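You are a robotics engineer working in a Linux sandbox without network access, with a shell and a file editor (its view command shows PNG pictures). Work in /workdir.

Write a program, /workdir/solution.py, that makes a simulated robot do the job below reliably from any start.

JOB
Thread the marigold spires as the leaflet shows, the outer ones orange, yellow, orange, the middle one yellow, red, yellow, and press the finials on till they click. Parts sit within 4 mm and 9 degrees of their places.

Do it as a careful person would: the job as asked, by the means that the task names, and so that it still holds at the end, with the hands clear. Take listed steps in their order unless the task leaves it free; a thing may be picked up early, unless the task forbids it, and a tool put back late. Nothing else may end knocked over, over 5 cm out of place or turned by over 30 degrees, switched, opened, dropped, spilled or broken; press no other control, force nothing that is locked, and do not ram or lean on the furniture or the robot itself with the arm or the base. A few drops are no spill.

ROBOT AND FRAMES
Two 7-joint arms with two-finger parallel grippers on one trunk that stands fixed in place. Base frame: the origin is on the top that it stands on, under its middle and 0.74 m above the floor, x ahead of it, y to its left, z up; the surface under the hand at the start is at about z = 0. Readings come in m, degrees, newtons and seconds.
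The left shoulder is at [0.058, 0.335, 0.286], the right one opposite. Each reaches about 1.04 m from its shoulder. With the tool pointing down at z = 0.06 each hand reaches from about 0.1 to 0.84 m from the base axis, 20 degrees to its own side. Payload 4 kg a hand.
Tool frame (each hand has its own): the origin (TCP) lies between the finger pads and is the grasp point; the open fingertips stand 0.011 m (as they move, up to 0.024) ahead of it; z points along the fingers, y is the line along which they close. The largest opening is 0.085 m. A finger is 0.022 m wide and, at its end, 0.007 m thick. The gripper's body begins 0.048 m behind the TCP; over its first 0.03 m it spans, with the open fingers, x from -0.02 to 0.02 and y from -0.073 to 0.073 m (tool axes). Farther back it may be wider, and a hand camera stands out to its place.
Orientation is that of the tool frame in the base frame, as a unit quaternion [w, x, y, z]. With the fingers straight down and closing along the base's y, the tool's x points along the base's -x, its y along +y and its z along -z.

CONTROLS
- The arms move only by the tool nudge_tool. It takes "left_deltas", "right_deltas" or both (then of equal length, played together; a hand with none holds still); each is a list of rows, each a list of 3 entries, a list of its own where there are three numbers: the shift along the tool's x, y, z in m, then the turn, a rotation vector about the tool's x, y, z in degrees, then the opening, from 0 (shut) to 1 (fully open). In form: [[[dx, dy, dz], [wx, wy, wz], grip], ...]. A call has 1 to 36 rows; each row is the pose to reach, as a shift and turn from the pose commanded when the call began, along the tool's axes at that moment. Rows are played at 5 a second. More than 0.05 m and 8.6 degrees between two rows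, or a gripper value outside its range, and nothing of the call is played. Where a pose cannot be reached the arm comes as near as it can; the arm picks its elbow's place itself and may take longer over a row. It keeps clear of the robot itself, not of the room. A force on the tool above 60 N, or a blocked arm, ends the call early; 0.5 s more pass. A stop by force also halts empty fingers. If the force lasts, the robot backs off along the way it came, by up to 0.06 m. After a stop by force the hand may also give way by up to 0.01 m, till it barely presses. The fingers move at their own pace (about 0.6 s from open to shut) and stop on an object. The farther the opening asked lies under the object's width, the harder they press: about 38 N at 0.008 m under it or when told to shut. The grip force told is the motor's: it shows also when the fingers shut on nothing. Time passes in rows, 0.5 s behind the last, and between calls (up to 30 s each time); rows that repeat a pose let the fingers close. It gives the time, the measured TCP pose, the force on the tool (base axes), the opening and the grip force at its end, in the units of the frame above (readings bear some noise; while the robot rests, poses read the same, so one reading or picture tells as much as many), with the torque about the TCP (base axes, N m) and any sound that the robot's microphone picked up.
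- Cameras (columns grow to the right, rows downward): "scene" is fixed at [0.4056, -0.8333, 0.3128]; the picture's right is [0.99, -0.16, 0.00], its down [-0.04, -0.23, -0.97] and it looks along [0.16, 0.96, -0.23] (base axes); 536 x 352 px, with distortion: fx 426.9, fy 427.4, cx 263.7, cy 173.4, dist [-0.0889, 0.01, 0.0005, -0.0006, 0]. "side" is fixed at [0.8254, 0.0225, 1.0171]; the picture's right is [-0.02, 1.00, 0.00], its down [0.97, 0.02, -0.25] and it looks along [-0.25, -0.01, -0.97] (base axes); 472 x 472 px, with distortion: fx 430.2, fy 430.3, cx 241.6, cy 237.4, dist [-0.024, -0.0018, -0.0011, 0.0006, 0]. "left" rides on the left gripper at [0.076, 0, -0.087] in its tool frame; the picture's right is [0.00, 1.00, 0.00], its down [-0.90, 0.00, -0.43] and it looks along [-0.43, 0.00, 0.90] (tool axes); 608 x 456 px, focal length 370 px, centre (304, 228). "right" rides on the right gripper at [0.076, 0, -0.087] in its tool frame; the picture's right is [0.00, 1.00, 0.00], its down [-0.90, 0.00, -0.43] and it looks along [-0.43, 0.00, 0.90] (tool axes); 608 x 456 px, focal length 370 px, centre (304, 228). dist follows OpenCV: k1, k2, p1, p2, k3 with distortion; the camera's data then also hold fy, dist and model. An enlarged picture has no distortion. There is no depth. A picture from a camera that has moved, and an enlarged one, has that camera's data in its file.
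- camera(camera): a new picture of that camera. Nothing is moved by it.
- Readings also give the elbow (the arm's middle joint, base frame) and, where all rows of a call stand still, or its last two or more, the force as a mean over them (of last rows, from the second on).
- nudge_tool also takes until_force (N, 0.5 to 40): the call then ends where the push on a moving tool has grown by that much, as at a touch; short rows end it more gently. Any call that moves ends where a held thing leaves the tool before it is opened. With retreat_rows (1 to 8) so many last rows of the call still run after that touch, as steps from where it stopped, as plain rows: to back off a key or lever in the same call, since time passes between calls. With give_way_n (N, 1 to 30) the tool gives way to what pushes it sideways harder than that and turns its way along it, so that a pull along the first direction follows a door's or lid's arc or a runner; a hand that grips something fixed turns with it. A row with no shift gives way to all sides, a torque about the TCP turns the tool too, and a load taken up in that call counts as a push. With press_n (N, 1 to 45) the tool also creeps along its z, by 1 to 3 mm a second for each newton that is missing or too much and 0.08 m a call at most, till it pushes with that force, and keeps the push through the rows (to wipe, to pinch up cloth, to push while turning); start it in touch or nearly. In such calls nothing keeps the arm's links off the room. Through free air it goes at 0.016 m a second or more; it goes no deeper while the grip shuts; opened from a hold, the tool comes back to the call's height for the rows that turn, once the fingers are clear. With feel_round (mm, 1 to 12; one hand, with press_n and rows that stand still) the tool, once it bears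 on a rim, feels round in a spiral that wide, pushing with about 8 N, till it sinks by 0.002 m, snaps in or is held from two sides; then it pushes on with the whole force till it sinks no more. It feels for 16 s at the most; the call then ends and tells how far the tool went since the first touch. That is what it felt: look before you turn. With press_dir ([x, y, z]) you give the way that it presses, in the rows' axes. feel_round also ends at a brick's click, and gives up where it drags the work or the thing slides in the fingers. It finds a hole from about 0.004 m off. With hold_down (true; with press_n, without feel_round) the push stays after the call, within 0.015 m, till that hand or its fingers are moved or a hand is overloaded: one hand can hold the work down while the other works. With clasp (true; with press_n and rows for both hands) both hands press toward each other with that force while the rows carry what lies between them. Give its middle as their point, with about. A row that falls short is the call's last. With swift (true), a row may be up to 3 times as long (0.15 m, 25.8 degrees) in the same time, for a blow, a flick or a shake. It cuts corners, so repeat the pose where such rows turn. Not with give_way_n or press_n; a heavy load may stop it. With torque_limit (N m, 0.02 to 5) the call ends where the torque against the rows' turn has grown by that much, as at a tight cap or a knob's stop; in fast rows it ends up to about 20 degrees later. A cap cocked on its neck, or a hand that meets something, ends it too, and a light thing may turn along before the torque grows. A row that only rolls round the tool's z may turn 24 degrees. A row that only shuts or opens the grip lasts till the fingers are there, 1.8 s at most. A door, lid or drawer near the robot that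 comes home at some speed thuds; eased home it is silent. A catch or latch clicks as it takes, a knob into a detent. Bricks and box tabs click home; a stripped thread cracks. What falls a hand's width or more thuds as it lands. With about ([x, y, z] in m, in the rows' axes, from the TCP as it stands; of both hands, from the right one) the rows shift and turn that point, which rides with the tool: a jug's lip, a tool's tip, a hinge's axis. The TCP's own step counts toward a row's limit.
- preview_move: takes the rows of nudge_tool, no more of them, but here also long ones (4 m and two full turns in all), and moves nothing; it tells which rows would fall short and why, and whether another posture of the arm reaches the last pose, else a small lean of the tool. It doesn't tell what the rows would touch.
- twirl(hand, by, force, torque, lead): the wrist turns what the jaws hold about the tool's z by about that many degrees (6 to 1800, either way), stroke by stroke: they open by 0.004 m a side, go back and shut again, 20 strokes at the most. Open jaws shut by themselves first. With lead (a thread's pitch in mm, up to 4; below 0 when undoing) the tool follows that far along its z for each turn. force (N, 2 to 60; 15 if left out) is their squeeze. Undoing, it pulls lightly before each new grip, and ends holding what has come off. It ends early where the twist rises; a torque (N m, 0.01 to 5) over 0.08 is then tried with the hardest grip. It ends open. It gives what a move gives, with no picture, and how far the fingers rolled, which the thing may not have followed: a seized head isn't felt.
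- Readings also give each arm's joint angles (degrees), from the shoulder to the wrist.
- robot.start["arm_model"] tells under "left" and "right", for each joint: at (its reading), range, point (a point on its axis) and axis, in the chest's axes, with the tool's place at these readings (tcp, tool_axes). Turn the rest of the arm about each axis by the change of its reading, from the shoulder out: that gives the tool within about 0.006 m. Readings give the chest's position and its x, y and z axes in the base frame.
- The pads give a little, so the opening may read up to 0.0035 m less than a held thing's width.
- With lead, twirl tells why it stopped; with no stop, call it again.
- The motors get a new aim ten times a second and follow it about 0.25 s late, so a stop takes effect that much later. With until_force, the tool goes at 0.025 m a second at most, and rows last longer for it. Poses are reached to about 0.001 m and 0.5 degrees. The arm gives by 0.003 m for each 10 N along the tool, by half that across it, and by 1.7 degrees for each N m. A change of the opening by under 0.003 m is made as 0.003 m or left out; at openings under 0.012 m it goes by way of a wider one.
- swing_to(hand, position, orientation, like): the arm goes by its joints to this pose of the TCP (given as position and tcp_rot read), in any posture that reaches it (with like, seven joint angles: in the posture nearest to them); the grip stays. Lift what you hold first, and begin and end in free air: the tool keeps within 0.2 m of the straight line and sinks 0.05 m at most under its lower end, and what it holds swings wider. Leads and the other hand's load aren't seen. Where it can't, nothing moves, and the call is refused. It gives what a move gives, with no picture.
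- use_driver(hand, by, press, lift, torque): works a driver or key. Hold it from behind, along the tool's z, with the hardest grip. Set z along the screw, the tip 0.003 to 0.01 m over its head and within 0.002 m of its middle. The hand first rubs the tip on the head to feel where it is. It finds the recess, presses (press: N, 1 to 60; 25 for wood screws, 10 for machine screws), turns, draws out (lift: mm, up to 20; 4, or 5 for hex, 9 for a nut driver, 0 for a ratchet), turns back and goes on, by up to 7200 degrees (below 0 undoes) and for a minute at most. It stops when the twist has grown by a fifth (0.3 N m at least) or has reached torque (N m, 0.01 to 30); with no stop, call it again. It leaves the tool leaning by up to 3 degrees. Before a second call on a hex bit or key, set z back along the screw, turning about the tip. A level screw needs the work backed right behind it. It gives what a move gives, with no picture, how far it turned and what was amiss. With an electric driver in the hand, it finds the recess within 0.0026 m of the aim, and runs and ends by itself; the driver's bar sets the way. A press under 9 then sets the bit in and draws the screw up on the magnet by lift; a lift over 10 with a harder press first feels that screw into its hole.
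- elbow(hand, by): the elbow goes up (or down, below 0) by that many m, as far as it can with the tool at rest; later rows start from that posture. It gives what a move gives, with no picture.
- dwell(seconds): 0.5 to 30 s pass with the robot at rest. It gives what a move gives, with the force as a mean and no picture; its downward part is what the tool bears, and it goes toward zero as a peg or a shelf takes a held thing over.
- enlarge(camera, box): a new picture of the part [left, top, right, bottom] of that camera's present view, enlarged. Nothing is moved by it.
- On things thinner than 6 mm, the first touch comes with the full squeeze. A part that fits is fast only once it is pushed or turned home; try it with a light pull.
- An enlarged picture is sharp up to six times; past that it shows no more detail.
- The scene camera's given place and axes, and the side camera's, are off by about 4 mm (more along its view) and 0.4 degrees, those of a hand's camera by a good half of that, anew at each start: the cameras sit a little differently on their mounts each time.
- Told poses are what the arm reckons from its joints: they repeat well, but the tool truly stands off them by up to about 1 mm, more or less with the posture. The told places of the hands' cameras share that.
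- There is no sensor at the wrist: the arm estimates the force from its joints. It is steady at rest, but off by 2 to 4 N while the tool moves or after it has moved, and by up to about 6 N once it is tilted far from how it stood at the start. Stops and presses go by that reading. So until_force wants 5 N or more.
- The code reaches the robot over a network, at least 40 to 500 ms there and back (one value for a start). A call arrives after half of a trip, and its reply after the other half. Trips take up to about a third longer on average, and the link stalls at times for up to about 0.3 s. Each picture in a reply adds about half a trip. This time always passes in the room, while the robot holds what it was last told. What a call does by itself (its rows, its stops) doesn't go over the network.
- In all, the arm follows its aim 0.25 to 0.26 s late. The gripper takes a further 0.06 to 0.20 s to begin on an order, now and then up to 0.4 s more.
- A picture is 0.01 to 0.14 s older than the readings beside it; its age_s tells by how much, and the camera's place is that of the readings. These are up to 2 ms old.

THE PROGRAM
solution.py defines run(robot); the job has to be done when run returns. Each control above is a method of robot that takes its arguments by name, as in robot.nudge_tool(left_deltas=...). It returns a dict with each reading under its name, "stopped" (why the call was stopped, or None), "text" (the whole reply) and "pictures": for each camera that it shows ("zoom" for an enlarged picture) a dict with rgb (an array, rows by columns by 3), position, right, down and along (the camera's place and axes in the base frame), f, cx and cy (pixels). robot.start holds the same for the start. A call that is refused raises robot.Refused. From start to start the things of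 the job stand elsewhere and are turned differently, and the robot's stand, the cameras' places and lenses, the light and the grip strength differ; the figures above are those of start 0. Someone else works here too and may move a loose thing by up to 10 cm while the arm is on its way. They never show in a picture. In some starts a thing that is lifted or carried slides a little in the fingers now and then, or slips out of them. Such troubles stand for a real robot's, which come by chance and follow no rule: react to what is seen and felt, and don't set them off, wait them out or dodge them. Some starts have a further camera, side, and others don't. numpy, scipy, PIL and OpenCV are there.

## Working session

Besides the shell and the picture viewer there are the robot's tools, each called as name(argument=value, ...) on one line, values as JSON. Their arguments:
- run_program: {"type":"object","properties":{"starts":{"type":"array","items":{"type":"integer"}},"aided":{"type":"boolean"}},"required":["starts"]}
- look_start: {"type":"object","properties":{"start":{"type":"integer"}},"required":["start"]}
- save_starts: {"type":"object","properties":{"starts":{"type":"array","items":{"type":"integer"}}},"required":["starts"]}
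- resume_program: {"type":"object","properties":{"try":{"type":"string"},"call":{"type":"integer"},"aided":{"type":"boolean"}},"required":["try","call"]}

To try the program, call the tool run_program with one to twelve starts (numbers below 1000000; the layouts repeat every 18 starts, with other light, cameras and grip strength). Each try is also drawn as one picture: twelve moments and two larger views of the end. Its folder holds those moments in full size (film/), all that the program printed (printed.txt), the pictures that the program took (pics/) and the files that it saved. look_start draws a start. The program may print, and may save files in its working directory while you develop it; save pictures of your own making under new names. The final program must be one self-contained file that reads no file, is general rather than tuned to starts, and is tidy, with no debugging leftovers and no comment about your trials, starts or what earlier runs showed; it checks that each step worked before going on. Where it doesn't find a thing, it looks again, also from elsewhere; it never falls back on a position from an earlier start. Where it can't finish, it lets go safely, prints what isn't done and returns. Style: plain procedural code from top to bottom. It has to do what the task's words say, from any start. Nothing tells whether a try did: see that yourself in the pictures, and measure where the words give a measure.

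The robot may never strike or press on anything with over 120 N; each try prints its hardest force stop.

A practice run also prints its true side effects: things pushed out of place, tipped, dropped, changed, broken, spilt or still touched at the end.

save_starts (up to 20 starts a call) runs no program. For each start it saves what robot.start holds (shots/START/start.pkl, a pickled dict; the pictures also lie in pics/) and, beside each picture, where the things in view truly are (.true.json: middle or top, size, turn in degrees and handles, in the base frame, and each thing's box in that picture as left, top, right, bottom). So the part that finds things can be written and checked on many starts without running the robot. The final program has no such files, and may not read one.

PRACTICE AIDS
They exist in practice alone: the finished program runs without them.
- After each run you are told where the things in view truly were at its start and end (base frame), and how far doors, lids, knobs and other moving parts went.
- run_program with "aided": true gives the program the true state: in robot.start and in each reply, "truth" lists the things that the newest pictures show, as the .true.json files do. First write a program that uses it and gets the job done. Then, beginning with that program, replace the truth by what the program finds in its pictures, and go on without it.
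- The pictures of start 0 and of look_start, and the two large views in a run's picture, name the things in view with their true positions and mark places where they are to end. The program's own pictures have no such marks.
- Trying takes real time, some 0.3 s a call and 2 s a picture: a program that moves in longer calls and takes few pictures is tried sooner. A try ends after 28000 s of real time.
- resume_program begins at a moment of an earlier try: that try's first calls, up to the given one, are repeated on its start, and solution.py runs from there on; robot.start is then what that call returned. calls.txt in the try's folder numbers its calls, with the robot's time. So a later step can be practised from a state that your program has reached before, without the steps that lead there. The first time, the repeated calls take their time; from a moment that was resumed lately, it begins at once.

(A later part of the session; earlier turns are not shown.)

```bash
cd /workdir; cat dev/p3*.py dev/p4*.py
```

```text
# ---------------------------------------------------------------- room for the hand, reach of the arm

def fingertip(opening):
    """How far the fingertips stand ahead of the TCP."""
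    return np.interp(opening, [0.25, 0.36, 0.56, 0.76, 1], [0.0237, 0.0234, 0.0211, 0.0174, 0.0108])


def finger_corners(opening):
    return np.array([[x, side * (opening * FULL_OPENING / 2 + y), fingertip(opening)]
                     for x in (-0.011, 0, 0.011) for y in (0, 0.007) for side in (-1, 1)])


def hand_balls(opening):
    """Balls (x, y, z, radius) in tool axes that cover the fingers, the hand, its camera and the wrist."""
    gap, tip = opening * FULL_OPENING / 2, fingertip(opening)
    half = [(x, gap + 0.0035, tip - back, 0.004) for x in (-0.0075, 0.0075) for back in (0.0035, 0.014, 0.026)]
    half += [(0, gap + 0.004, tip - 0.022, 0.011), (0, gap + 0.008, tip - 0.042, 0.014),
             (0, gap + 0.019, tip - 0.06, 0.015), (0, 0.052, -0.066 - 0.02 * opening, 0.017),
             (0, 0.018, -0.068, 0.022), (0.055, 0.025, -0.147, 0.028)]
    centre = [(0.076, 0, -0.087, 0.025), (0.05, 0, -0.1, 0.02), (-0.035, 0, -0.09, 0.025), (0, 0, -0.11, 0.042)]
    centre += [(0, 0, -back, 0.048) for back in (0.15, 0.19, 0.23, 0.27, 0.31)]
    return np.concatenate([half, np.multiply(half, [1, -1, 1, 1]), centre])


def box_distance(points, block):
    beyond = np.abs((points - block["centre"]) @ block["axes"]) - block["half"]
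    return np.linalg.norm(np.maximum(beyond, 0), axis=-1) + np.minimum(beyond.max(axis=-1), 0)


def cylinder_distance(points, foot, axis, radius, height):
    along = (points - foot) @ axis
    sideways = np.linalg.norm(points - foot - along[..., None] * axis, axis=-1) - radius
    endways = np.abs(along - height / 2) - height / 2
    return np.hypot(np.maximum(sideways, 0), np.maximum(endways, 0)) + np.minimum(np.maximum(sideways, endways), 0)


def floor_at(job, points):
    """The height of what lies under the points: bench, mat or plinth."""
    height = np.zeros(points.shape[:-1])
    for slab in job.mats + [job.plinth]:
        over = (np.abs((points - slab["centre"]) @ slab["axes"]) < slab["half"] + 0.003)[..., :2].all(axis=-1)
        height = np.maximum(height, over * 2 * slab["half"][2])
    return height


def stack_top(rod):
    return PLINTH[2] + sum(SHAPES[kind]["height"] for kind in rod["parts"])


def cylinders(job, hand, ignore):
    """The robot's posts, its resting upper arm, the loose parts and the spires as (foot, axis, radius, height)."""
    found = [(SHOULDER * SIDES[side] * [1, 1, 0], UP, *((0.06, 0.33) if side == hand else (0.085, 0.75)))
             for side in HANDS]
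    found.append((np.zeros(3), UP, 0.05, 1.0))
    for part in job.parts:
        shape = SHAPES[part["kind"]]
        if part is not ignore:
            radius = shape["radius"] if part.get("measured") else max(shape["radius"] + 0.002, 0.022)
            found.append((part["foot"], part["axis"], radius, shape["height"]))
    for rod in job.rods:
        if rod is not ignore:
            base = rod["tip"] * [1, 1, 0]
            found.append((base, UP, 0.0275, min(stack_top(rod), 0.14)))
            found.append((base, UP, 0.012, SPIRE_TOP) if "finial" in rod["parts"] else (base, UP, 0.005, ROD_TIP))
    return found


def joints_for(hand, poses):
    """For each pose the arm's joint angles with the elbow up. The right arm mirrors the left."""
    mirror = SIDES[hand]
    places, rotations = (np.array(column) for column in zip(*poses))
    wrists = (places - WRIST_TO_TCP * rotations[:, :, 2]) * mirror - SHOULDER
    span = np.linalg.norm(wrists, axis=1)
    bend, slack = np.degrees(np.arccos(np.clip(
        [(span ** 2 - UPPER_ARM ** 2 - FOREARM ** 2) / (2 * UPPER_ARM * FOREARM),
         (span ** 2 + UPPER_ARM ** 2 - FOREARM ** 2) / (2 * UPPER_ARM * span)], -1, 1)))
    bearing, lift = azimuth(wrists.T), angle(wrists, UP) - slack
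    forearms = euler("ZY", np.column_stack([bearing, lift + bend]))
    wrist_turns = np.swapaxes(forearms, 1, 2) @ (rotations * np.outer(mirror, mirror)) @ turn(UP, 180)
    roll = np.degrees(np.arctan2(wrist_turns[:, 1, 2], wrist_turns[:, 0, 2]))
    twist = np.degrees(np.arctan2(wrist_turns[:, 2, 1], -wrist_turns[:, 2, 0]))
    return np.column_stack([-bearing, lift, 0 * lift, bend, roll, angle(wrist_turns[:, :, 2], UP), twist])


def arm_at(hand, joints):
    """For each row of joint angles the tool's place and orientation, the wrist and the elbow."""
    mirror = SIDES[hand]
    upper_arms = euler("ZYZ", joints[:, :3] * [-1, 1, 1])
    forearms = upper_arms @ euler("YZ", joints[:, 3:5])
    tools = forearms @ euler("YZ", joints[:, 5:] + [0, 180])
    elbows = SHOULDER + UPPER_ARM * upper_arms[:, :, 2]
    wrists = elbows + FOREARM * forearms[:, :, 2]
    places = wrists + WRIST_TO_TCP * tools[:, :, 2]
    return places * mirror, tools * np.outer(mirror, mirror), wrists * mirror, elbows * mirror


def strain(joints):
    """How much of its handy range the arm uses; 1 is all of it. A straight wrist isn't handy."""
    return np.max(np.abs(joints - [0, 0, 0, 81, 0, 57, 0]) / [165, 120, 170, 61, 115, 55, 160], axis=1)


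def body_balls(hand, joints, opening, held):
    """For each posture the centres of balls round hand, load and forearm; their radii; which aren't at the fingers."""
    places, rotations, wrists, elbows = arm_at(hand, joints)
    balls = hand_balls(opening)
    if held is not None:
        balls = np.vstack([balls, [*middle(held), 0.024]])
    forearm = wrists[:, None] + np.array([0.2, 0.4, 0.6])[:, None] * (elbows - wrists)[:, None]
    centres = np.concatenate([places[:, None] + np.einsum("nij,bj->nbi", rotations, balls[:, :3]), forearm], axis=1)
    return centres, np.concatenate([balls[:, 3], [0.06] * 3]), np.concatenate([balls[:, 2] < -0.03, [True] * 3])


def clearance(job, hand, joints, opening, ignore=None, held=None):
    """For each posture the least distance of hand, load and forearm from anything."""
    centres, radii, behind_fingers = body_balls(hand, joints, opening, held)
    distances = [np.where(behind_fingers, centres[..., 2] - MAT[2], 1), box_distance(centres, job.plinth),
                 box_distance(centres, job.leaflet) - 0.012]
    distances += [cylinder_distance(centres, *cylinder) for cylinder in cylinders(job, hand, ignore)]
    return (np.min(distances, axis=0) - radii).min(axis=1)


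def near_spires(job, hand, joints):
    """For each posture: whether the hand could meet the spires there, had someone pushed the plinth meanwhile."""
    top = SPIRE_TOP if any("finial" in rod["parts"] for rod in job.rods) else ROD_TIP
    zone = box(job.plinth["centre"] * [1, 1, 0], job.plinth["axes"], [0.44, 0.28, 2 * top + 0.02])
    centres, radii, _ = body_balls(hand, joints, job.grip[hand], job.held)
    return (box_distance(centres, zone) < radii).any(axis=1)


def awkwardness(job, hand, poses, opening, ignore=None):
    """A cost for each pose that grows as room or range run short, and is infinite where they are used up."""
    joints = joints_for(hand, poses)
    room, use = clearance(job, hand, joints, opening, ignore), strain(joints)
    cost = 4 * np.clip(1 - room / 0.025, 0, 1) ** 2 + 3 * np.clip(use / 0.3 - 7 / 3, 0, 1) ** 2
    return np.where((room > 0.002) & (use < 1), cost, np.inf)


# ---------------------------------------------------------------- choosing grasps and ways

def grasp_poses(job, part, rotations):
    """For each orientation the deepest grasp whose fingertips clear the floor, and its bite (-1 for none)."""
    shape = SHAPES[part["kind"]]
    closed = 2 * shape["radius"] / FULL_OPENING
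    corners = np.concatenate([finger_corners(shape["open"]), finger_corners(closed)])
    bites = np.arange(shape["bite"], shape["least_bite"] - 0.0031, -0.0005)
    toward_low_corner = 0.008 * rotations[:, 2, :1] * rotations[:, :, 0]
    places = ((part["foot"] + shape["grip_at"] * part["axis"] + toward_low_corner)[:, None]
              + (bites - fingertip(closed))[:, None] * rotations[:, None, :, 2])
    tips = places[:, :, None] + np.einsum("nij,cj->nci", rotations, corners)[:, None]
    clear = (tips[..., 2] > floor_at(job, tips) + 0.0015).all(axis=2)
    deepest = clear.argmax(axis=1)
    poses = list(zip(places[np.arange(len(places)), deepest], rotations))
    return poses, np.where(clear.any(axis=1), bites[deepest], -1)


def backed_off(pose, distance=0.05):
    return shifted(pose, -distance * pose[1][:, 2])


def holding_at(held, rotation, foot, axis=UP):
    """The tool pose next to that orientation which puts the held part at this foot and axis."""
    rotation = align(rotation @ held["axis"], axis) @ rotation
    return foot - rotation @ held["foot"], rotation


def rod_poses(held, rod, rotation):
    """The poses at a rod: two from which it is sighted past the part, one just over its tip and one to let go in."""
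    over = holding_at(held, rotation, rod["tip"] + 0.007 * UP)
    if held["kind"] == "finial":
        looks = [shifted(over, 0.01 * UP + side * over[1][:, 1]) for side in (0.025, -0.025)]
    else:
        looks = [(rod["tip"] - over[1] @ [0, side, 0.065], over[1]) for side in (-0.05, 0.05)]
    sink = min(ROD_TIP + 0.005 - stack_top(rod), over[0][2] - (ROD_TIP - 0.042))
    return looks + [over, shifted(over, -sink * UP)]


def placings(job, hand, held, rod):
    """The orientations in which this hand can put the held part on the rod, as (cost, orientation), best first."""
    rotations = pointing_down(np.arange(0, 360, 12))
    poses = [pose for rotation in rotations for pose in rod_poses(held, rod, rotation)]
    costs = awkwardness(job, hand, poses, SHAPES[held["kind"]]["open"], rod).reshape(-1, 4).max(axis=1)
    return [(costs[i], poses[4 * i][1]) for i in np.argsort(costs) if np.isfinite(costs[i])]


def grasps(job, part, rod):
    """The ways to take the part, best first. One that isn't direct only serves to lay the part down anew."""
    shape = SHAPES[part["kind"]]
    frame = align(UP, part["axis"])
    found = []
    for slant in range(-168, 145, 12):
        rotations = frame @ pointing_down(azimuth(part["axis"]) + np.arange(0, 360, 7.5), slant)
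        rotations = rotations[rotations[:, 2, 2] < -0.6]
        if len(rotations) == 0:
            continue
        poses, bites = grasp_poses(job, part, rotations)
        detour = 1 + abs(abs(slant) - next(iter(shape["rests"]))) / 8 + 2 * (slant > 96)
        stages = [stage for pose in poses for stage in (pose, backed_off(pose), shifted(pose, 0.04 * UP))]
        for hand in HANDS:
            costs = awkwardness(job, hand, stages, shape["open"], part).reshape(-1, 3).max(axis=1)
            costs += 400 * (shape["bite"] - bites) + 8 * np.abs(rotations[:, 2, 1]) + 2 * (hand != job.hand)
            costs += turn_between(pose_of(job, hand)[1], rotations) / 150
            for failed in part.get("failed", []):
                costs += 20 * (turn_between(failed, rotations) < 20)
            usable = np.flatnonzero(np.isfinite(costs) & (bites > -1))
            onward = []
            if len(usable) and slant in shape["slants"]:
                onward = placings(job, hand, in_tool(part, poses[usable[0]]), rod)
            for i in usable:
                direct = bool(onward) and bites[i] > shape["least_bite"] - 0.0001
                extra = onward[0][0] + shape["slants"].index(slant) if direct else 16 + detour + rotations[i, 2, 2]
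                found.append(dict(cost=costs[i] + extra, hand=hand, pose=poses[i], direct=direct, slant=slant))
    return sorted(found, key=lambda grasp: grasp["cost"])


def layings(job, rod):
    """The ways to lay the held part on a free spot of a mat, easy to take for the rod, best first.

    Each has three poses: above the spot, on it and backed off.
    """
    kind, shape = job.held["kind"], SHAPES[job.held["kind"]]
    steps = np.linspace(-0.08, 0.08, 7)
    grid = [mat["centre"] + mat["axes"] @ [x, y, MAT[2] / 2] for mat in job.mats for x in steps for y in steps]
    spots = []
    for spot in sorted(grid, key=lambda spot: np.linalg.norm(spot - [0.42, 0, 0])):
        if all(np.linalg.norm(spot - other) > 0.062 for other in spots + [middle(part) for part in job.parts]):
            spots.append(spot)
    level = turn(UP, -azimuth(pointing_down(0) @ job.held["axis"])) @ pointing_down(0)
    found = []
    for spot in spots[:5]:
        onward = None
        for yaw in range(0, 360, 30):
            for rank, (tilt, rise) in enumerate(shape["rests"].items()):
                axis = heading(yaw, tilt)
                foot = spot + (rise + 0.0005) * UP - shape["height"] / 2 * axis
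                pose = holding_at(job.held, turn(UP, yaw) @ level, foot, axis)
                poses = [shifted(pose, 0.04 * UP), pose, backed_off(pose)]
                cost = awkwardness(job, job.hand, poses, shape["open"]).max() + 3 * pose[1][2, 2]
                fingertips = pose[0] + finger_corners(shape["open"]) @ pose[1].T
                if np.isfinite(cost) and pose[1][2, 2] < -0.25 and fingertips[:, 2].min() > MAT[2] - 0.001:
                    if onward is None or kind == "finial":
                        lying = in_base(job.held, pose) if kind == "finial" else dict(kind=kind, foot=spot, axis=UP)
                        onward = min([grasp["cost"] for grasp in grasps(job, lying, rod)], default=99)
                    found.append((cost + onward + 8 * rank, poses))
                    break
    found.sort(key=lambda laying: laying[0])
    log("layings", [(round(float(c), 1), middle(in_base(job.held, p[1])).round(3).tolist(), in_base(job.held, p[1])["axis"].round(2).tolist()) for c, p in found[:3]])  # dev
    return [poses for _, poses in found]


def sweep(start, goal, step=0.044):
    """Poses from start to goal along a line, turning evenly."""
    spin = Rotation.from_matrix(goal[1] @ start[1].T).as_rotvec()
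    count = max(np.linalg.norm(goal[0] - start[0]) / step, turn_between(start[1], goal[1]) / 7.6)
    shares = np.linspace(0, 1, int(count) + 2)[1:, None]
    return list(zip(start[0] + shares * (goal[0] - start[0]),
                    Rotation.from_rotvec(shares * spin).as_matrix() @ start[1]))


def line_is_free(job, hand, start, goal, ignore):
    """Whether the straight way is in reach and no tighter than its ends."""
    joints = joints_for(hand, [start] + sweep(start, goal, step=0.01))
    room, use = clearance(job, hand, joints, job.grip[hand], ignore, job.held), strain(joints)
    return room.min() > min(room[0], room[-1], 0.01) - 0.003 and use.max() < max(use[0], use[-1], 1) + 0.01


def perches(job, hand, pose, ignore):
    """Poses in free air, straight over this one or drawn in toward the shoulder, as (length of way, pose)."""
    inward = unit((SHOULDER * SIDES[hand] - pose[0]) * [1, 1, 0])
    rises = np.unique(np.maximum(np.array([0.13, 0.18, 0.22, 0.26, 0.3, 0.35, 0.41]) - pose[0][2], 0))
    shifts = np.unique([rise * (UP + pull * inward) for rise in rises for pull in (0, 0.6, 1.2)], axis=0)
    return [(np.linalg.norm(shift), shifted(pose, shift)) for shift in shifts
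            if line_is_free(job, hand, pose, shifted(pose, shift), ignore)
            and strain(joints_for(hand, [shifted(pose, shift)]))[0] < 1]


def swing_risk(job, hand, first, last):
    """For a swing between two postures: 0 if it is free, 1 if it passes low beside the spires, else infinite."""
    joints = np.linspace(first, last, 8 + int(np.abs(last - first).max() / 3))
    room = clearance(job, hand, joints, job.grip[hand], None, job.held)
    if room.min() < 0.035 or arm_at(hand, joints)[0][:, 2].min() < 0.11:
        return np.inf
    return int(near_spires(job, hand, joints).any())

# ---------------------------------------------------------------- moving and looking

def pose_of(job, hand):
    w, x, y, z = job.reading[hand + "_tcp_rot"]
    return np.array(job.reading[hand + "_position"]), Rotation.from_quat([x, y, z, w]).as_matrix()


def rows_for(job, hand, poses):
    place, axes = pose_of(job, hand)
    return [[((position - place) @ axes).tolist(),
             Rotation.from_matrix(axes.T @ rotation).as_rotvec(degrees=True).tolist(), job.grip[hand]]
            for position, rotation in poses]


def notes(job):  # dev
    return [line[:110] for line in job.reading["text"].split("\n") if not line.startswith(("left_", "right_", "chest", "time", "hardest press")) and "joints allow" not in line] or ""  # dev


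def move(job, ways, **guard):
    """Takes each hand named along its poses. False if the robot stopped or fell short."""
    count = max(len(poses) for poses in ways.values())
    for first in range(0, count, 22):
        picks = range(first, min(first + 22, count))
        piece = {hand: [poses[min(i, len(poses) - 1)] for i in picks] for hand, poses in ways.items()}
        job.reading = job.robot.nudge_tool(
            **{hand + "_deltas": rows_for(job, hand, poses) for hand, poses in piece.items()}, **guard)
        job.heard += str(job.reading.get("heard", ""))
        for hand, poses in piece.items():  # dev
            log("move", hand, len(poses), poses[-1][0], "err", ((pose_of(job, hand)[0] - poses[-1][0]) * 1000).round(1), round(turn_between(pose_of(job, hand)[1], poses[-1][1]), 1), "F", job.reading[hand + "_ft_force"], job.reading[hand + "_opening"], job.reading[hand + "_finger_force"], np.round(job.reading[hand + "_joint angles"]).astype(int), "eo=%.2f" % np.linalg.norm(job.reading[hand + "_elbow"] - arm_at(hand, joints_for(hand, [pose_of(job, hand)]))[3][0]), notes(job), "t=%.0f" % job.reading["time"])  # dev
        if job.reading["stopped"] or any(np.linalg.norm(pose_of(job, hand)[0] - poses[-1][0]) > 0.005
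                                         or turn_between(pose_of(job, hand)[1], poses[-1][1]) > 2
                                         for hand, poses in piece.items()):
            return False
    return True


def go(job, hand, goal, step=0.03, **guard):
    """A straight move that settles at its end."""
    return move(job, {hand: sweep(pose_of(job, hand), goal, step=step) + [goal]}, **guard)


def feel_to(job, hand, goal):
    """A slow straight move that ends at a touch; False if it did."""
    return move(job, {hand: sweep(pose_of(job, hand), goal, step=0.005)}, until_force=6.5)


def set_fingers(job, hand, opening):
    job.grip[hand] = opening
    move(job, {hand: [pose_of(job, hand)] * 4})


def joints_of(job, hand):
    return np.array(job.reading[hand + "_joint angles"])


def swing(job, hand, joints):
    """Moves the arm by its joints to this posture, a wide swing in stages. False if the robot wouldn't."""
    start = joints_of(job, hand)
    stages = np.linspace(start, joints, 2 + int(np.abs(joints - start)[:6].max() / 60))[1:]
    for like, place, rotation in zip(stages, *arm_at(hand, stages)[:2]):
        x, y, z, w = Rotation.from_matrix(rotation).as_quat().tolist()
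        before, t0 = joints_of(job, hand), job.reading["time"]  # dev
        try:
            job.reading = job.robot.swing_to(hand=hand, position=place.tolist(), orientation=[w, x, y, z],
                                             like=like.tolist())
        except job.robot.Refused as why:
            log("REFUSED", hand, place, like.round(), why)  # dev
            return False
        log("swing", hand, place, "err", ((pose_of(job, hand)[0] - place) * 1000).round(1), "dq", (like - before).round().astype(int), "off", (joints_of(job, hand) - like).round().astype(int), "dt=%.1f" % (job.reading["time"] - t0), notes(job), "t=%.0f" % job.reading["time"])  # dev
        if job.reading["stopped"]:
            return False
    return True


def swing_over(job, hand, goal, ignore):
    """Lifts the hand into free air and swings it to over the goal, with the elbow up. False if it can't."""
    ends = [[(length, pose, joints_for(hand, [pose])[0]) for length, pose in perches(job, hand, end, ignore)]
            for end in (pose_of(job, hand), goal)]
    pairs = sorted(itertools.product(*ends), key=lambda pair: pair[0][0] + pair[1][0])
    for most_risk in (0, 1):
        for (_, perch, first), (_, _, last) in pairs:
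            if perch[0][2] > pose_of(job, hand)[0][2] - 0.005 and swing_risk(job, hand, first, last) <= most_risk:
                if np.linalg.norm(perch[0] - pose_of(job, hand)[0]) > 0.005:
                    if not move(job, {hand: sweep(pose_of(job, hand), perch)}):
                        return False
                if swing_risk(job, hand, joints_of(job, hand), last) <= most_risk:
                    log("swing risk", most_risk) if most_risk else None  # dev
                    return swing(job, hand, last)
    return False


def travel(job, hand, goal, ignore=None, then=()):
    """Goes to the goal by a free way, if the arm can reach it and the poses after it.

    The last stretch is straight; beside the spires it is slow and stops at a touch.
    Gives None where the goal is out of reach, else whether the hand arrived.
    """
    here = pose_of(job, hand)
    if (np.linalg.norm(goal[0] - here[0]) > 0.12 or turn_between(here[1], goal[1]) > 25
            or not line_is_free(job, hand, here, goal, ignore)):
        roomy = np.array([0.42, 0.2, 0.36]) * SIDES[hand], pointing_down(180)
        if not (swing_over(job, hand, goal, ignore) or not job.reading["stopped"]
                and swing_over(job, hand, roomy, ignore) and swing_over(job, hand, goal, ignore)):
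            log("no way", hand, goal[0])  # dev
            return False if job.reading["stopped"] else None
    way = sweep(pose_of(job, hand), goal) + [goal]
    verdict = job.robot.preview_move(**{hand + "_deltas": rows_for(job, hand, way + list(then))})["text"]
    if "every row is in reach" not in verdict:
        log("preview", hand, goal[0], verdict[:300])  # dev
        return None
    free = len(np.trim_zeros(~near_spires(job, hand, joints_for(hand, way)), "b"))
    return move(job, {hand: way[:free]}) and move(job, {hand: way[free:]}, until_force=15)


def travel_to_any(job, hand, options, ignore=None):
    """Travels to the first pose of the first option that can be reached. Gives that option on arrival."""
    for poses in options[:6]:
        arrived = travel(job, hand, poses[0], ignore, poses[1:])
        if arrived is not None:
            return poses if arrived else None
    return None


def survey_pose(hand, place, variant=0):
    """A pose of the survey; later variants look from a little elsewhere."""
    sign = (0, 1, -1)[variant % 3]
    position = (np.array(place[:3]) + sign * np.array([-0.02, 0.015, 0])) * SIDES[hand]
    return position, pointing_down(180 + 25 * sign, place[3])


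def rest(job, hand):
    """Takes the hand up and aside; where no way is known, straight up first."""
    goal = survey_pose(hand, SURVEY[0])
    if job.leaflet is None or not travel(job, hand, goal):
        here = pose_of(job, hand)
        go(job, hand, shifted(here, max(0.41 - here[0][2], 0) * UP), step=0.044)
        swing(job, hand, joints_for(hand, [goal])[0])


def take_turn(job, hand):
    """Makes this the working hand and gets the other one out of its way."""
    if job.hand not in (None, hand):
        rest(job, job.hand)
    job.hand = hand


def developed(job, hand, pic):
    """The picture with its colours balanced and its camera's place corrected."""
    pic = dict(pic, **{key: np.array(pic[key]) for key in ("position", "right", "down", "along")})
    pic["axes"] = np.column_stack([pic["right"], pic["down"], pic["along"]])
    pic["position"] = pic["position"] + pic["axes"] @ job.camera_error.get(hand, np.zeros(3))
    pic["image"] = (pic["rgb"] * job.gains[hand]).astype(np.float32)
    return pic


def close_up(job, hand, point, field):
    """An enlarged picture of that width of field around the point."""
    place, axes = pose_of(job, hand)
    lens = job.lenses[hand]
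    centre = project(lens, (point - place) @ axes)
    size = np.array(lens["rgb"].shape[1::-1])
    half = size / 2 * np.clip(field / pixel_size(lens, (point - place) @ axes) / size[0], 1 / 6, 1)
    centre = np.clip(centre, half, size - half)
    frame = np.round([*(centre - half), *(centre + half)]).astype(int).tolist()
    reply = job.robot.enlarge(camera=hand, box=frame)
    job.truth = reply.get("truth")  # dev
    return developed(job, hand, reply["pictures"]["zoom"])


def lens_in_tool(job, hand):
    """The hand camera's data in tool axes."""
    place, axes = pose_of(job, hand)
    pic = job.robot.start["pictures"][hand]
    return dict(pic, position=(pic["position"] - place) @ axes,
                **{key: pic[key] @ axes for key in ("right", "down", "along")})
```

```bash
cd /workdir; cat dev/p5*.py dev/p6*.py
```

```text
# ---------------------------------------------------------------- finding things

def survey(job):
    """Looks the bench over from above and notes the plinth, the mats, the leaflet and the loose parts."""
    if job.hand is not None:
        rest(job, job.hand)
    job.grip = dict.fromkeys(HANDS, 1.0)
    shots = {hand: [] for hand in HANDS}
    for place in SURVEY[1:] + SURVEY[:1]:
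        poses = {hand: survey_pose(hand, place, job.surveys * (place != SURVEY[0])) for hand in HANDS}
        move(job, {hand: sweep(pose_of(job, hand), poses[hand]) + [poses[hand]] for hand in HANDS})
        for hand in HANDS:
            shots[hand].append(job.robot.camera(camera=hand)["pictures"][hand])
    job.surveys += 1
    job.gains = job.gains or {hand: colour_gains(shots[hand]) for hand in HANDS}
    pics = [developed(job, hand, pic) for hand in HANDS for pic in shots[hand]]
    plinth = spot_plinth(pics)
    if plinth is not None:
        note_plinth(job, plinth)
    if job.plinth is not None:
        job.leaflet = spot_leaflet(pics, job.plinth) or job.leaflet
    if job.leaflet is not None:
        job.mats = max(spot_mats(pics), job.mats, key=len)
        job.parts = spot_parts(pics, job.leaflet, job.rods)
    log("survey", [(part["kind"], part["foot"][:2].round(3).tolist(), round(float(part["score"]), 2)) for part in job.parts])  # dev


def note_plinth(job, plinth):
    """Takes over the plinth's place. The rods keep their order; slack is how far off a rod may be found."""
    lengthwise = plinth["axes"][:, 0]
    if job.plinth is not None and lengthwise @ (job.rods[2]["tip"] - job.rods[0]["tip"]) < 0:
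        lengthwise = -lengthwise
    job.plinth, job.plinth_moved = plinth, False
    for step, rod in zip((-1, 0, 1), job.rods):
        rod.update(tip=plinth["centre"] * [1, 1, 0] + step * ROD_PITCH * lengthwise + ROD_TIP * UP, slack=0.015)


def sight_rod(job, hand, rod):
    """Two planes through the camera and the rod's tip, each as (picture, normal); none if it isn't seen."""
    pic = close_up(job, hand, rod["tip"], 0.06)
    tip = rod_in(pic, rod["tip"], np.clip(ROD_TIP - stack_top(rod) - 0.001, 0.008, 0.025))
    if tip is None:
        return []
    direction = unit(tip - pic["position"])
    level = unit(np.cross(direction, UP))
    return [(pic, level), (pic, np.cross(direction, level))]


def locate_rod(job, rod, planes):
    """Moves the rod to where the planes of two sightings meet.

    False where they don't, or do so well off its noted place: that may be a neighbour on a plinth that was moved.
    """
    system = np.array([[*normal, normal @ pic["position"]] for pic, normal in planes]) * [[1], [0.4], [1], [0.4]]
    tip = np.linalg.lstsq(system[:, :3], system[:, 3], rcond=None)[0]
    log("rod", tip, "moved", (tip - rod["tip"]) * 1000, "miss", np.abs(system @ [*tip, -1]) * 1000)  # dev
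    if np.linalg.norm(tip - rod["tip"]) > rod["slack"] or np.abs(system @ [*tip, -1]).max() > 0.0008:
        return False
    rod.update(tip=np.array([*tip[:2], ROD_TIP]), slack=0.007)
    return True


def calibrate(job, hand):
    """Sights a rod from all round: that gives its place and how far the hand's camera sits off its told one."""
    rod = job.rods[2 if "finial" in job.rods[1]["parts"] else 1]
    facing = azimuth(SHOULDER * SIDES[hand] - rod["tip"])
    views = np.array(list(itertools.product(range(-135, 136, 15), (10, 0, -20, -40), (0.085, 0.13))))
    rotations = np.array([pointing_down(facing + yaw, lean) for yaw, lean, _ in views])
    rows, used = [], np.zeros(len(views))
    for yaw, side in ((-110, 0.06), (-55, -0.06), (0, 0.06), (55, -0.06), (110, 0.06)):
        poses = [(rod["tip"] - rotation @ [0, side, far], rotation) for rotation, far in zip(rotations, views[:, 2])]
        costs = awkwardness(job, hand, poses, job.grip[hand]) + used + np.abs(views - [yaw, 10, 0]) @ [0.04, 0.05, 30]
        options = [[poses[i]] for i in np.argsort(costs) if np.isfinite(costs[i])]
        planes = travel_to_any(job, hand, options[::2]) and sight_rod(job, hand, rod) or []
        rows += [[*normal[:2], *(-normal @ pic["axes"]), normal @ (pic["position"] - ROD_TIP * UP)]
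                 for pic, normal in planes]
        used += 4 * (turn_between(pose_of(job, hand)[1], rotations) < 25)
    while len(rows) >= 8:
        system = np.vstack([rows, 0.05 * np.eye(6)[2:5]])
        answer = np.linalg.lstsq(system[:, :5], system[:, 5], rcond=None)[0]
        misses = np.abs(np.array(rows) @ [*answer, -1])
        log("calibrate", hand, len(rows), answer[:2], "shift", (answer[:2] - rod["tip"][:2]) * 1000, answer[2:] * 1000, "miss", misses.max() * 1000)  # dev
        if misses.max() < 0.0007:
            job.camera_error[hand] = answer[2:]
            shift = np.array([*answer[:2], ROD_TIP]) - rod["tip"]
            for other in job.rods:
                other.update(tip=other["tip"] + shift, slack=0.01)
            return True
        rows.pop(misses.argmax())
    return False


def shows_colour(pic, part):
    """Whether the picture has the part's own colour where its petals or leaves should be."""
    shape = SHAPES[part["kind"]]
    toward = unit(pic["position"] - middle(part))
    pixels = project(pic, rings_of([(0.55 * shape["radius"], 0), (0.7 * shape["radius"], 0)], middle(part), toward)[0])
    share = sample(paints(pic)[part["kind"]].astype(np.float32), pixels[None]).mean()
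    log("   colour %.2f" % share)  # dev
    return share > 0.55


def lies_of(kind):
    """The directions that the axis of a loose part may have."""
    if kind == "finial":
        return [heading(yaw, tilt) for yaw in range(0, 360, 20) for tilt in (87, 114, 62)] + [UP]
    counts = {0: 1, 20: 6, 43: 12, 67: 15, 90: 18, 113: 15, 136: 12, 160: 6, 180: 1}
    return [heading(360 * step / count, tilt) for tilt, count in counts.items() for step in range(count)]


def measure(job, hand, part, known):
    """The part with its pose as a close-up shows it, or None. Unless known, it may lie any way.

    A hub seen edge-on can't be measured; there a part of known pose only has to show its colour.
    """
    kind, centre, half = part["kind"], middle(part), SHAPES[part["kind"]]["height"] / 2
    if kind == "finial" and not known:
        centre = centre * [1, 1, 0] + 0.018 * UP
    pic = close_up(job, hand, centre, 0.085 if known else 0.11)
    guesses = [(centre - half * axis, axis) for axis in [part["axis"]] + ([] if known else lies_of(kind))
               if kind == "finial" or abs(unit(pic["position"] - centre) @ axis) > 0.2]
    if not guesses:
        log("   fit skipped")  # dev
        return part if shows_colour(pic, part) else None
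    fit = fit_part(pic, kind, guesses, 0.01 if known else 0.022, 6 if known else 15)
    if fit is None:
        return None
    seen = dict(part, measured=True, **fit)
    log("measure", part["kind"], middle(seen), "tilt %.1f az %.0f" % (angle(seen["axis"], UP), azimuth(seen["axis"])), "truth", min([(round(1000 * float(np.linalg.norm(t["centre"] - middle(seen))), 1), ((middle(seen) - t["centre"]) * 1000).round(1).tolist(), t["tilt"]) for t in job.truth or []], default=""))  # dev
    likely = np.linalg.norm(middle(seen) - centre) < 0.04 and middle(seen)[2] > 0.002
    return seen if likely and (kind == "finial" or shows_colour(pic, seen)) else None


def measure_lying(job, hand, part, known):
    """Renews a loose part's pose from a close-up; a slight tilt is taken for flat. False if it isn't there."""
    seen = measure(job, hand, part, known)
    if seen is None:
        return False
    if angle(seen["axis"], UP) < 7:
        shown_at = SHAPES[part["kind"]]["outline"][:, 1].mean()
        seen.update(foot=seen["foot"] + shown_at * (seen["axis"] - UP), axis=UP)
    part.update(seen)
    return True


def measure_held(job, hand):
    """Renews the held part's pose in the fingers from a close-up."""
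    pose = pose_of(job, hand)
    seen = measure(job, hand, in_base(job.held, pose), True) or measure(job, hand, in_base(job.held, pose), False)
    if seen is not None:
        job.held = in_tool(seen, pose)
        log("held", job.held["foot"] * 1000, job.held["axis"])  # dev
    return seen is not None


def inspect(job, part):
    """Brings a camera near the part and measures it, and with it any finial beside it.

    A hub that doesn't show is looked for from other sides.
    """
    opening, views = SHAPES[part["kind"]]["open"], list(itertools.product(range(0, 360, 15), (0, 22, -22, -42)))
    rotations = np.array([pointing_down(yaw, lean) for yaw, lean in views])
    poses = [(middle(part) - 0.12 * rotation[:, 2], rotation) for rotation in rotations]
    eyes = unit(rotations @ (job.lenses["left"]["position"] - [0, 0, 0.12]))
    costs = {hand: awkwardness(job, hand, poses, opening) + np.abs(views)[:, 1] / 10 + 4 * (eyes[:, 2] > 0.98)
             + turn_between(pose_of(job, hand)[1], rotations) / 150 for hand in HANDS}
    for _ in range(5):
        hand = min(HANDS, key=lambda hand: costs[hand].min() + 2 * (hand != job.hand))
        if not np.isfinite(costs[hand].min()) or not get_ready(job, hand):
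            return False
        job.grip[hand] = opening
        options = [[poses[i]] for i in np.argsort(costs[hand])[:12:2] if np.isfinite(costs[hand][i])]
        if not travel_to_any(job, hand, options):
            costs[hand][np.argsort(costs[hand])[:24]] = np.inf
            continue
        for other in job.parts:
            if other["kind"] == "finial" and other is not part and not other.get("measured"):
                if np.linalg.norm(other["foot"] - part["foot"]) < 0.08:
                    measure_lying(job, hand, other, False)
        if measure_lying(job, hand, part, False):
            return True
        if part["kind"] == "finial" or not shows_colour(close_up(job, hand, middle(part), 0.11), part):
            return False
        eye = eyes[turn_between(pose_of(job, hand)[1], rotations).argmin()]
        costs = {hand: costs[hand] + np.maximum(70 - angle(eyes, eye), 0) / 3 for hand in HANDS}
    return False


def get_ready(job, hand):
    take_turn(job, hand)
    return hand in job.camera_error or calibrate(job, hand)

# ---------------------------------------------------------------- the job

def still_holding(job):
    """Whether the fingers are still held apart by the part; forgets it if not."""
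    if job.held is not None:
        spare = job.reading[job.hand + "_opening"] - job.grip[job.hand] * FULL_OPENING
        if spare < 0.002 or job.reading[job.hand + "_finger_force"] < 4:
            log("LOST")  # dev
            job.held = None
    return job.held is not None


def let_go(job):
    if job.held is not None:
        opening, job.held = SHAPES[job.held["kind"]]["open"], None
        set_fingers(job, job.hand, opening)


def approach(job, part, rod):
    """Brings open fingers to just short of the part. Gives the grasp, or None."""
    shape = SHAPES[part["kind"]]
    for _ in range(3):
        options, grasp = grasps(job, part, rod), None
        by_hand = [[option for option in options if option["hand"] == hand][:10:2] for hand in HANDS]
        for option in sorted(by_hand[0] + by_hand[1], key=lambda option: option["cost"]):
            if not get_ready(job, option["hand"]):
                return None
            job.grip[job.hand] = shape["open"]
            arrived = travel(job, job.hand, backed_off(option["pose"]),
                             then=[option["pose"], shifted(option["pose"], 0.04 * UP)])
            if arrived is not None:
                grasp = option if arrived else None
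                break
        before = dict(part)
        if grasp is None or not measure_lying(job, job.hand, part, True):
            return None
        log("grasp", grasp["hand"], "slant", grasp["slant"], "direct", grasp["direct"], "cost", grasp["cost"], "z", grasp["pose"][1][:, 2], "x", grasp["pose"][1][:, 0])  # dev
        poses, bites = grasp_poses(job, part, (align(before["axis"], part["axis"]) @ grasp["pose"][1])[None])
        enough = bites[0] > shape["least_bite"] - (0.0011 if grasp["direct"] else 1)
        roomy = np.isfinite(awkwardness(job, job.hand, poses, shape["open"], part)[0])
        if enough and roomy and angle(before["axis"], part["axis"]) < 10:
            return dict(grasp, pose=poses[0])
    return None


def grip(job, part, pose):
    """Goes down round the part, shuts the fingers on it and lifts it."""
    hand = job.hand
    if not go(job, hand, backed_off(pose, 0.035)):
        return False
    feel_to(job, hand, pose)
    seen = measure(job, hand, part, True)
    if np.linalg.norm(pose_of(job, hand)[0] - pose[0]) > 0.003 or seen is None \
            or np.linalg.norm(middle(seen) - middle(part)) > 0.006:
        go(job, hand, backed_off(pose))
        return False
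    job.held = in_tool(part, pose_of(job, hand))
    job.parts = [other for other in job.parts if other is not part]
    set_fingers(job, hand, SHAPES[part["kind"]]["shut"])
    if still_holding(job):
        go(job, hand, shifted(pose_of(job, hand), 0.04 * UP))
    if still_holding(job):
        return True
    set_fingers(job, hand, SHAPES[part["kind"]]["open"])
    go(job, hand, backed_off(pose_of(job, hand)))
    return False


def lay_down(job, rod):
    """Lays the held part on a mat, where it can be taken anew. False if that didn't work."""
    hand = job.hand
    for _ in range(2):
        poses = still_holding(job) and travel_to_any(job, hand, layings(job, rod))
        if poses and still_holding(job):
            feel_to(job, hand, poses[1])
            part = in_base(job.held, pose_of(job, hand))
            let_go(job)
            go(job, hand, backed_off(pose_of(job, hand)))
            job.parts.append(dict(kind=part["kind"], foot=middle(part) * [1, 1, 0] + MAT[2] * UP, axis=UP, score=2))
            return True
    return False


def line_up(job, rod):
    """Measures the held part and the rod and brings the bore just over the tip. Gives the pose to let go in."""
    hand = job.hand
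    options = sorted(placings(job, hand, job.held, rod),
                     key=lambda option: option[0] + turn_between(pose_of(job, hand)[1], option[1]) / 150
                     + 5 * sum(turn_between(failed, option[1]) < 25 for failed in rod["failed"]))
    poses = travel_to_any(job, hand, [rod_poses(job.held, rod, rotation) for _, rotation in options], rod)
    if not (still_holding(job) and poses and measure_held(job, hand)):
        return None
    rotation, poses = poses[0][1], rod_poses(job.held, rod, poses[0][1])
    if turn_between(rotation, poses[0][1]) > 12:
        return None
    rod["failed"].append(rotation)
    first = sight_rod(job, hand, rod)
    second = go(job, hand, poses[1], until_force=15) and sight_rod(job, hand, rod)
    if not (first and second and locate_rod(job, rod, first + second)):
        job.plinth_moved = bool(first) == bool(second)
        return None
    for _ in range(4):
        here, (over, last) = pose_of(job, hand), rod_poses(job.held, rod, rotation)[2:]
        if np.linalg.norm(over[0] - here[0]) < 0.0012 and turn_between(over[1], here[1]) < 1.2:
            return last if move(job, {hand: [over]}) else None
        level = shifted(over, max(here[0][2] - over[0][2], 0) * UP)
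        move(job, {hand: sweep(here, level, step=0.03) + sweep(level, over, step=0.015) + [over]})
        if not (still_holding(job) and measure_held(job, hand)):
            return None
    return None


def lower(job, rod, last):
    """Lowers the held part over the rod; False, and back above it, unless the tip has gone into the bore."""
    hand, start = job.hand, pose_of(job, job.hand)
    least_depth = 0.0035 if job.held["kind"] == "finial" else 0.012
    for _ in range(3):
        if feel_to(job, hand, last) or not still_holding(job):
            return True
        depth = rod["tip"][2] - in_base(job.held, pose_of(job, hand))["foot"][2]
        log("stopped at depth", depth * 1000)  # dev
        if job.held["kind"] == "finial" or depth < 0.003:
            break
    if depth < least_depth:
        go(job, hand, shifted(start, 0.01 * UP))
    return depth >= least_depth


def clicked(job):
    return "snap" in job.heard or "click" in job.heard


def press(job, most_force):
    """Presses down in short steps till there is a click, that force is reached or the hand sinks too far."""
    hand, step, steps = job.hand, 0.002, 0
    height, force = pose_of(job, hand)[0][2], job.reading[hand + "_ft_force"][2]
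    while (not clicked(job) and job.reading[hand + "_ft_force"][2] - force < most_force
           and pose_of(job, hand)[0][2] > height - 0.008 and steps < 20):
        move(job, {hand: [shifted(pose_of(job, hand), -step * UP)] * 2})
        steps += 1
    strain = steps * step - (height - pose_of(job, hand)[0][2])
    go(job, hand, shifted(pose_of(job, hand), max(strain, 0) * UP))


def press_with_palm(job, rod):
    """Presses a finial that sits on its rod home with the palm of the open hand."""
    hand = job.hand
    job.grip[hand] = 1.0
    options = [[(rod["tip"] + rise * UP, rotation) for rise in (0.07, -0.025)]
               for rotation in pointing_down(np.arange(0, 360, 10))]
    costs = [awkwardness(job, hand, poses, 1.0, rod).max() for poses in options]
    poses = travel_to_any(job, hand, [options[i] for i in np.argsort(costs) if np.isfinite(costs[i])])
    if poses:
        if not feel_to(job, hand, poses[1]):
            press(job, 50)
        go(job, hand, poses[0])


def sits_on(job, rod, kind):
    """Draws the open hand back and looks whether a part of that kind sits on top of the spire."""
    hand, here = job.hand, pose_of(job, job.hand)
    seated = dict(kind=kind, foot=rod["tip"] * [1, 1, 0] + stack_top(rod) * UP, axis=UP)
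    if kind != "finial":
        go(job, hand, shifted(here, max(ROD_TIP + 0.05 - here[0][2], 0) * UP))
        return shows_colour(close_up(job, hand, middle(seated), 0.1), seated)
    go(job, hand, backed_off(here))
    seen = measure(job, hand, seated, True)
    return seen is not None and np.linalg.norm(middle(seen) - middle(seated)) < 0.012


def put_on(job, rod):
    """Puts the held part on the rod and checks it there. If that fails, the part may still be held."""
    hand, kind = job.hand, job.held["kind"]
    for _ in range(5):
        last, job.heard = line_up(job, rod), ""
        if last is not None and lower(job, rod, last):
            if kind == "finial" and still_holding(job):
                press(job, 34)
            job.held = None
        if job.plinth_moved or not still_holding(job):
            break
    if still_holding(job) or np.linalg.norm(pose_of(job, hand)[0] - rod["tip"]) > 0.055:
        return False
    set_fingers(job, hand, SHAPES[kind]["open"])
    if not sits_on(job, rod, kind):
        return False
    for _ in range(2):
        if kind == "finial" and not clicked(job):
            press_with_palm(job, rod)
    rod.update(parts=rod["parts"] + [kind], clicked=kind == "finial" and clicked(job), failed=[])
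    return True


def troubles_near(job, part):
    return [failed for place, failed in job.troubles if np.linalg.norm((place - middle(part))[:2]) < 0.02]


def thread(job, kind, rod):
    """Gets one part of that kind onto the rod, looking again whenever something isn't as expected."""
    for _ in range(12):
        parts = [part for part in job.parts if part["kind"] == kind]
        if parts:
            part = max(parts, key=lambda part: part["score"] - len(troubles_near(job, part)))
            log("=== ", kind, "rod", rod["tip"], "from", part["foot"])  # dev
            part["failed"] = [rotation for rotation in troubles_near(job, part) if rotation is not None]
            grasp = inspect(job, part) and approach(job, part, rod)
            if not (grasp and grip(job, part, grasp["pose"])):
                job.troubles.append((middle(part), grasp["pose"][1] if grasp else None))
            elif grasp["direct"] and put_on(job, rod):
                return
            elif lay_down(job, rod) and not job.plinth_moved:
                continue
            if still_holding(job):
                raise Stuck(f"no place to lay down a part ({kind})")
        survey(job)
    raise Stuck(f"no part ({kind}) could be got onto its rod")


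def run(robot):
    job = SimpleNamespace(
        robot=robot, reading=robot.start, heard="", hand=None, held=None, grip=dict.fromkeys(HANDS, 1.0),
        gains={}, camera_error={}, surveys=0, troubles=[], plinth=None, leaflet=None, mats=[], parts=[],
        rods=[dict(tip=None, parts=[], clicked=False, failed=[]) for _ in range(3)], plinth_moved=False)
    job.lenses = {hand: lens_in_tool(job, hand) for hand in HANDS}
    try:
        for hand in HANDS:
            rest(job, hand)
        while job.leaflet is None:
            if job.surveys == 3:
                raise Stuck("the plinth or the leaflet was not found")
            survey(job)
        if STAGE == "survey": return  # dev
        for hand in HANDS:
            get_ready(job, hand)
        if STAGE == "test": return test(job)  # dev
        for layer in LAYERS:
            if STAGE == "leaves" and layer[0] != "leaf": raise Stuck("stage")  # dev
            for kind, rod in zip(layer, job.rods):
                thread(job, kind, rod)
    except (Stuck, robot.Refused) as reason:
        print("Stopped:", reason)
    if job.hand is not None:
        if still_holding(job) and not lay_down(job, job.rods[1]):
            feel_to(job, job.hand, shifted(pose_of(job, job.hand), (0.03 - pose_of(job, job.hand)[0][2]) * UP))
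            let_go(job)
        rest(job, job.hand)
    for number, rod in enumerate(job.rods):
        missing = [layer[number] for layer in LAYERS[len(rod["parts"]):]]
        if missing or not rod["clicked"]:
            print(f"Not done on rod {number + 1}:", ", ".join(missing) or "no click was heard from the finial")
    print("end t=%.0f surveys %d troubles %d" % (job.reading["time"], job.surveys, len(job.troubles)))  # dev
```

```bash
cd /workdir; cat dev/t21.py dev/x_drop.py dev/picat.py dev/ed.py; cat dev/t8.py; ls runs
```

```text
from t20 import *
rng=np.random.default_rng(0)
def pick(Lg,i):
    if Lg[i].startswith('   fit') and Lg[i+1].startswith('measure'):
        l=Lg[i+1];kind=l.split()[1];c=np.array(eval(re.findall(r'\[.*?\]',l)[0]));tr=eval(l.split('truth ')[1]);axis=unit(np.array(eval(re.findall(r'\[.*?\]',Lg[i])[1])))
        j=max(k for k in range(i) if Lg[k].startswith('==='));first=not any(x.startswith(('grasp','   colour')) for x in Lg[j:i]) and (kind!='finial' or not any(x.startswith('measure') for x in Lg[j:i]))
        true=c-np.array(tr[1])/1e3
        if first: return dict(kind=kind,foot=true*[1,1,0]+[*rng.normal(0,.003,2),.008],axis=UP),False,(true,tr[2],tr[0],first)
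        if tr[2]==0 and true[2]<.05: axis=UP
        return dict(kind=kind,foot=true-axis*SHAPES[kind]['height']/2+rng.normal(0,.0015,3),axis=unit(axis+rng.normal(0,.02,3))),True,(true,tr[2],tr[0],first)
R={}
for run in sys.argv[1:]:
    for n,p,part,seen,(c,t,old,first),f in replay(run,pick):
        e=np.linalg.norm(middle(seen)-c)*1e3 if seen else 99;dt=abs(angle(seen['axis'],UP)-t) if seen else 99
        col=[float(a[0].split()[-1]) for a in LOG if 'colour' in a[0]]
        R.setdefault((SHAPES[part['kind']]['height'],first),[]).append((e,old,dt,float(f[0][-1].split()[1]) if f else 1,col[0] if col else 1))
        if e>4 or dt>4: print(run,n,part['kind'],'first',first,'err %.1f old %.1f dtilt %.0f'%(e,old,dt),f and f[0][3:],col,flush=True)
for k,v in sorted(R.items()): v=np.array(v);print(k,len(v),'err',np.percentile(v[:,0],[50,95]).round(1),'old',np.percentile(v[:,1],[50,95]).round(1),'agree min',np.sort(v[:,3])[:3],'colour min',np.sort(v[:,4])[:3])


def test(job):
    import json
    rng = np.random.default_rng(int(job.parts[0]["foot"][0] * 1e4))
    todo = [p for p in job.parts if p["kind"] == "leaf"] + [p for p in job.parts if p["kind"] in ("orange", "red", "yellow")]
    for part in todo:
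        grasp = inspect(job, part) and approach(job, part, job.rods[1])
        if not (grasp and grip(job, part, grasp["pose"])):
            continue
        here = pose_of(job, job.hand)
        lean, z = rng.choice([0, -15, -30, -60]), rng.uniform(0.12, 0.24)
        yaw = azimuth(here[1][:, 0])
        place = here[0] * [1, 1, 0] + z * UP
        ok = travel(job, job.hand, (place, pointing_down(yaw + 180, lean)))
        let_go(job)
        job.robot.dwell(seconds=3)
        pic = job.robot.camera(camera="scene")
        log("DROP", part["kind"], place, "lean", lean, ok, [(t["name"][:6], np.round(t["centre"], 3).tolist(), t["tilt"]) for t in pic["truth"] if abs(t["tilt"]) > 25 and "finial" not in t["name"]])
    survey(job)
    truth = job.robot.camera(camera="scene")["truth"]
    json.dump(truth, open("truth.json", "w"), default=lambda a: a.tolist())
    for t in truth:
        if t["tilt"] > 25 and "finial" not in t["name"] and t["centre"][2] > -0.01:
            part = dict(kind="leaf" if "leaf" in t["name"] else t["name"].split()[0], foot=np.array(t["centre"]) * [1, 1, 0] + MAT[2] * UP, axis=UP)
            log("LOOK", t["name"], t["centre"], t["tilt"])
            inspect(job, part)
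    rest(job, job.hand)
# zoom picture belonging to the 'fit' log line number(s): fits map 1:1 onto enlarge calls except colour-only checks
import sys,glob,re
def zoom_at(run,lines):
    L=open(f'/workdir/runs/{run}/log.txt').read().split('\n');Z=sorted(glob.glob(f'/workdir/runs/{run}/pics/*_zoom.png'),key=lambda f:int(f.split('/')[-1].split('_')[0]));k=-1;M={}
    for i,l in enumerate(L):
        if l.startswith('   fit') or l.startswith('   colour') and not L[i-1].startswith('measure'): k+=1
        M[i+1]=k
    return [Z[M[n]] for n in lines]
if __name__=='__main__': print(' '.join(zoom_at(sys.argv[1],map(int,sys.argv[2:]))))
def sub(path, old, new, count=1):
    s = open(path).read()
    assert s.count(old) >= 1, (path, old)
    open(path, 'w').write(s.replace(old, new, count))
def between(path, start, end, new):
    s = open(path).read()
    i = s.index(start); j = s.index(end, i) if end else len(s)
    open(path, 'w').write(s[:i] + new + s[j:])
H,P1,P2,P3,P4,P5,P6=['/workdir/dev/'+n for n in 'p0_head.py p1_fit.py p2_bench.py p3_plan.py p4_move.py p5_look.py p6_job.py'.split()]
# dry run of the planning on all layouts with a mock robot
from t7 import *
import sys,collections
C=collections.Counter();rng=np.random.default_rng(int(sys.argv[1]))
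def mlog(*a):
    if a[0] in('no way','layings','swing risk'): C[a[0]]+=1
    if a[0]=='calibrate': C['cal%d'%a[2]]+=1
    if a[0]=='grasp': C['slant%d'%a[3]]+=1
lib.log=mlog
def move(job,ways,**g):
    for h,p in ways.items():
        if p:
            C['rows']+=len(p)
            if g.get('until_force')==15: C['guard_m']+=round(float(np.linalg.norm(np.diff([pose_of(job,h)[0]]+[q[0] for q in p],axis=0),axis=1).sum()),2)
            setpose(job,h,p[-1])
    return True
lib.move=move
def swing(job,h,q):
    C['swing']+=1+int(np.abs(q-joints_of(job,h))[:6].max()/60);a=arm_at(h,q[None]);setpose(job,h,(a[0][0],a[1][0]));return True
lib.swing=swing
def sight_rod(job,h,rod):
    p,R=pose_of(job,h);A=R@np.array([[0,1,0],[-.9,0,-.43],[-.43,0,.9]]).T;e=p+R@[.076,0,-.087]
    return dict(position=e,axes=A),unit(rod['tip']-e)
lib.sight_rod=sight_rod
def measure(job,h,part,known):
    if part['kind']=='finial' and not known and not part.get('measured'):
        ax=job.laid if part.get('score')==2 else heading(rng.uniform(0,360),87);return dict(part,measured=True,axis=ax,foot=part['foot']+.011*UP-ax*.021)
    return dict(part,measured=True)
lib.measure=measure;lib.still_holding=lambda job:job.held is not None;lib.sits_on=lambda *a:True
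lib.press=lambda job,f:setattr(job,'heard','snap')
olg=lib.let_go
def let_go(job):
    job.laid=in_base(job.held,pose_of(job,job.hand))['axis'];olg(job)
lib.let_go=let_go
def survey(job): C['survey']+=1;rest(job,job.hand)
lib.survey=survey
for s in map(int,sys.argv[2:]) if sys.argv[2:] else range(18):
    C.clear();job=mk(s);job.robot=SimpleNamespace(preview_move=lambda **k:dict(text='every row is in reach'));job.camera_error={};job.troubles=[];job.heard='';t=time.time()
    try:
        for h in HANDS: get_ready(job,h)
        for layer in LAYERS:
            for kind,rod in zip(layer,job.rods): thread(job,kind,rod)
    except Stuck as e: print('STUCK',e)
    print(s,'%.0fs'%(time.time()-t),len(job.troubles),{k:round(v,2) for k,v in sorted(C.items())},flush=True)
002_start1
003_start0
004_start0
005_start0
006_start0
007_start1
007_start11
007_start14
007_start15
007_start17
007_start2
007_start3
007_start8
008_start0
008_start9
009_start1
009_start2
009_start3
009_start4
009_start5
009_start6
009_start7
009_start8
010_start10
010_start11
010_start12
010_start13
010_start14
010_start15
010_start16
010_start17
011_start0
012_start0
013_start1
013_start14
013_start17
013_start2
013_start3
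013_start4
014_start1
014_start14
014_start23
014_start24
014_start25
014_start26
015_start14
016_start1
016_start14
016_start23
016_start24
016_start26
017_start27
017_start28
017_start29
017_start30
017_start31
017_start33
017_start34
018_start0
018_start26
018_start33
```

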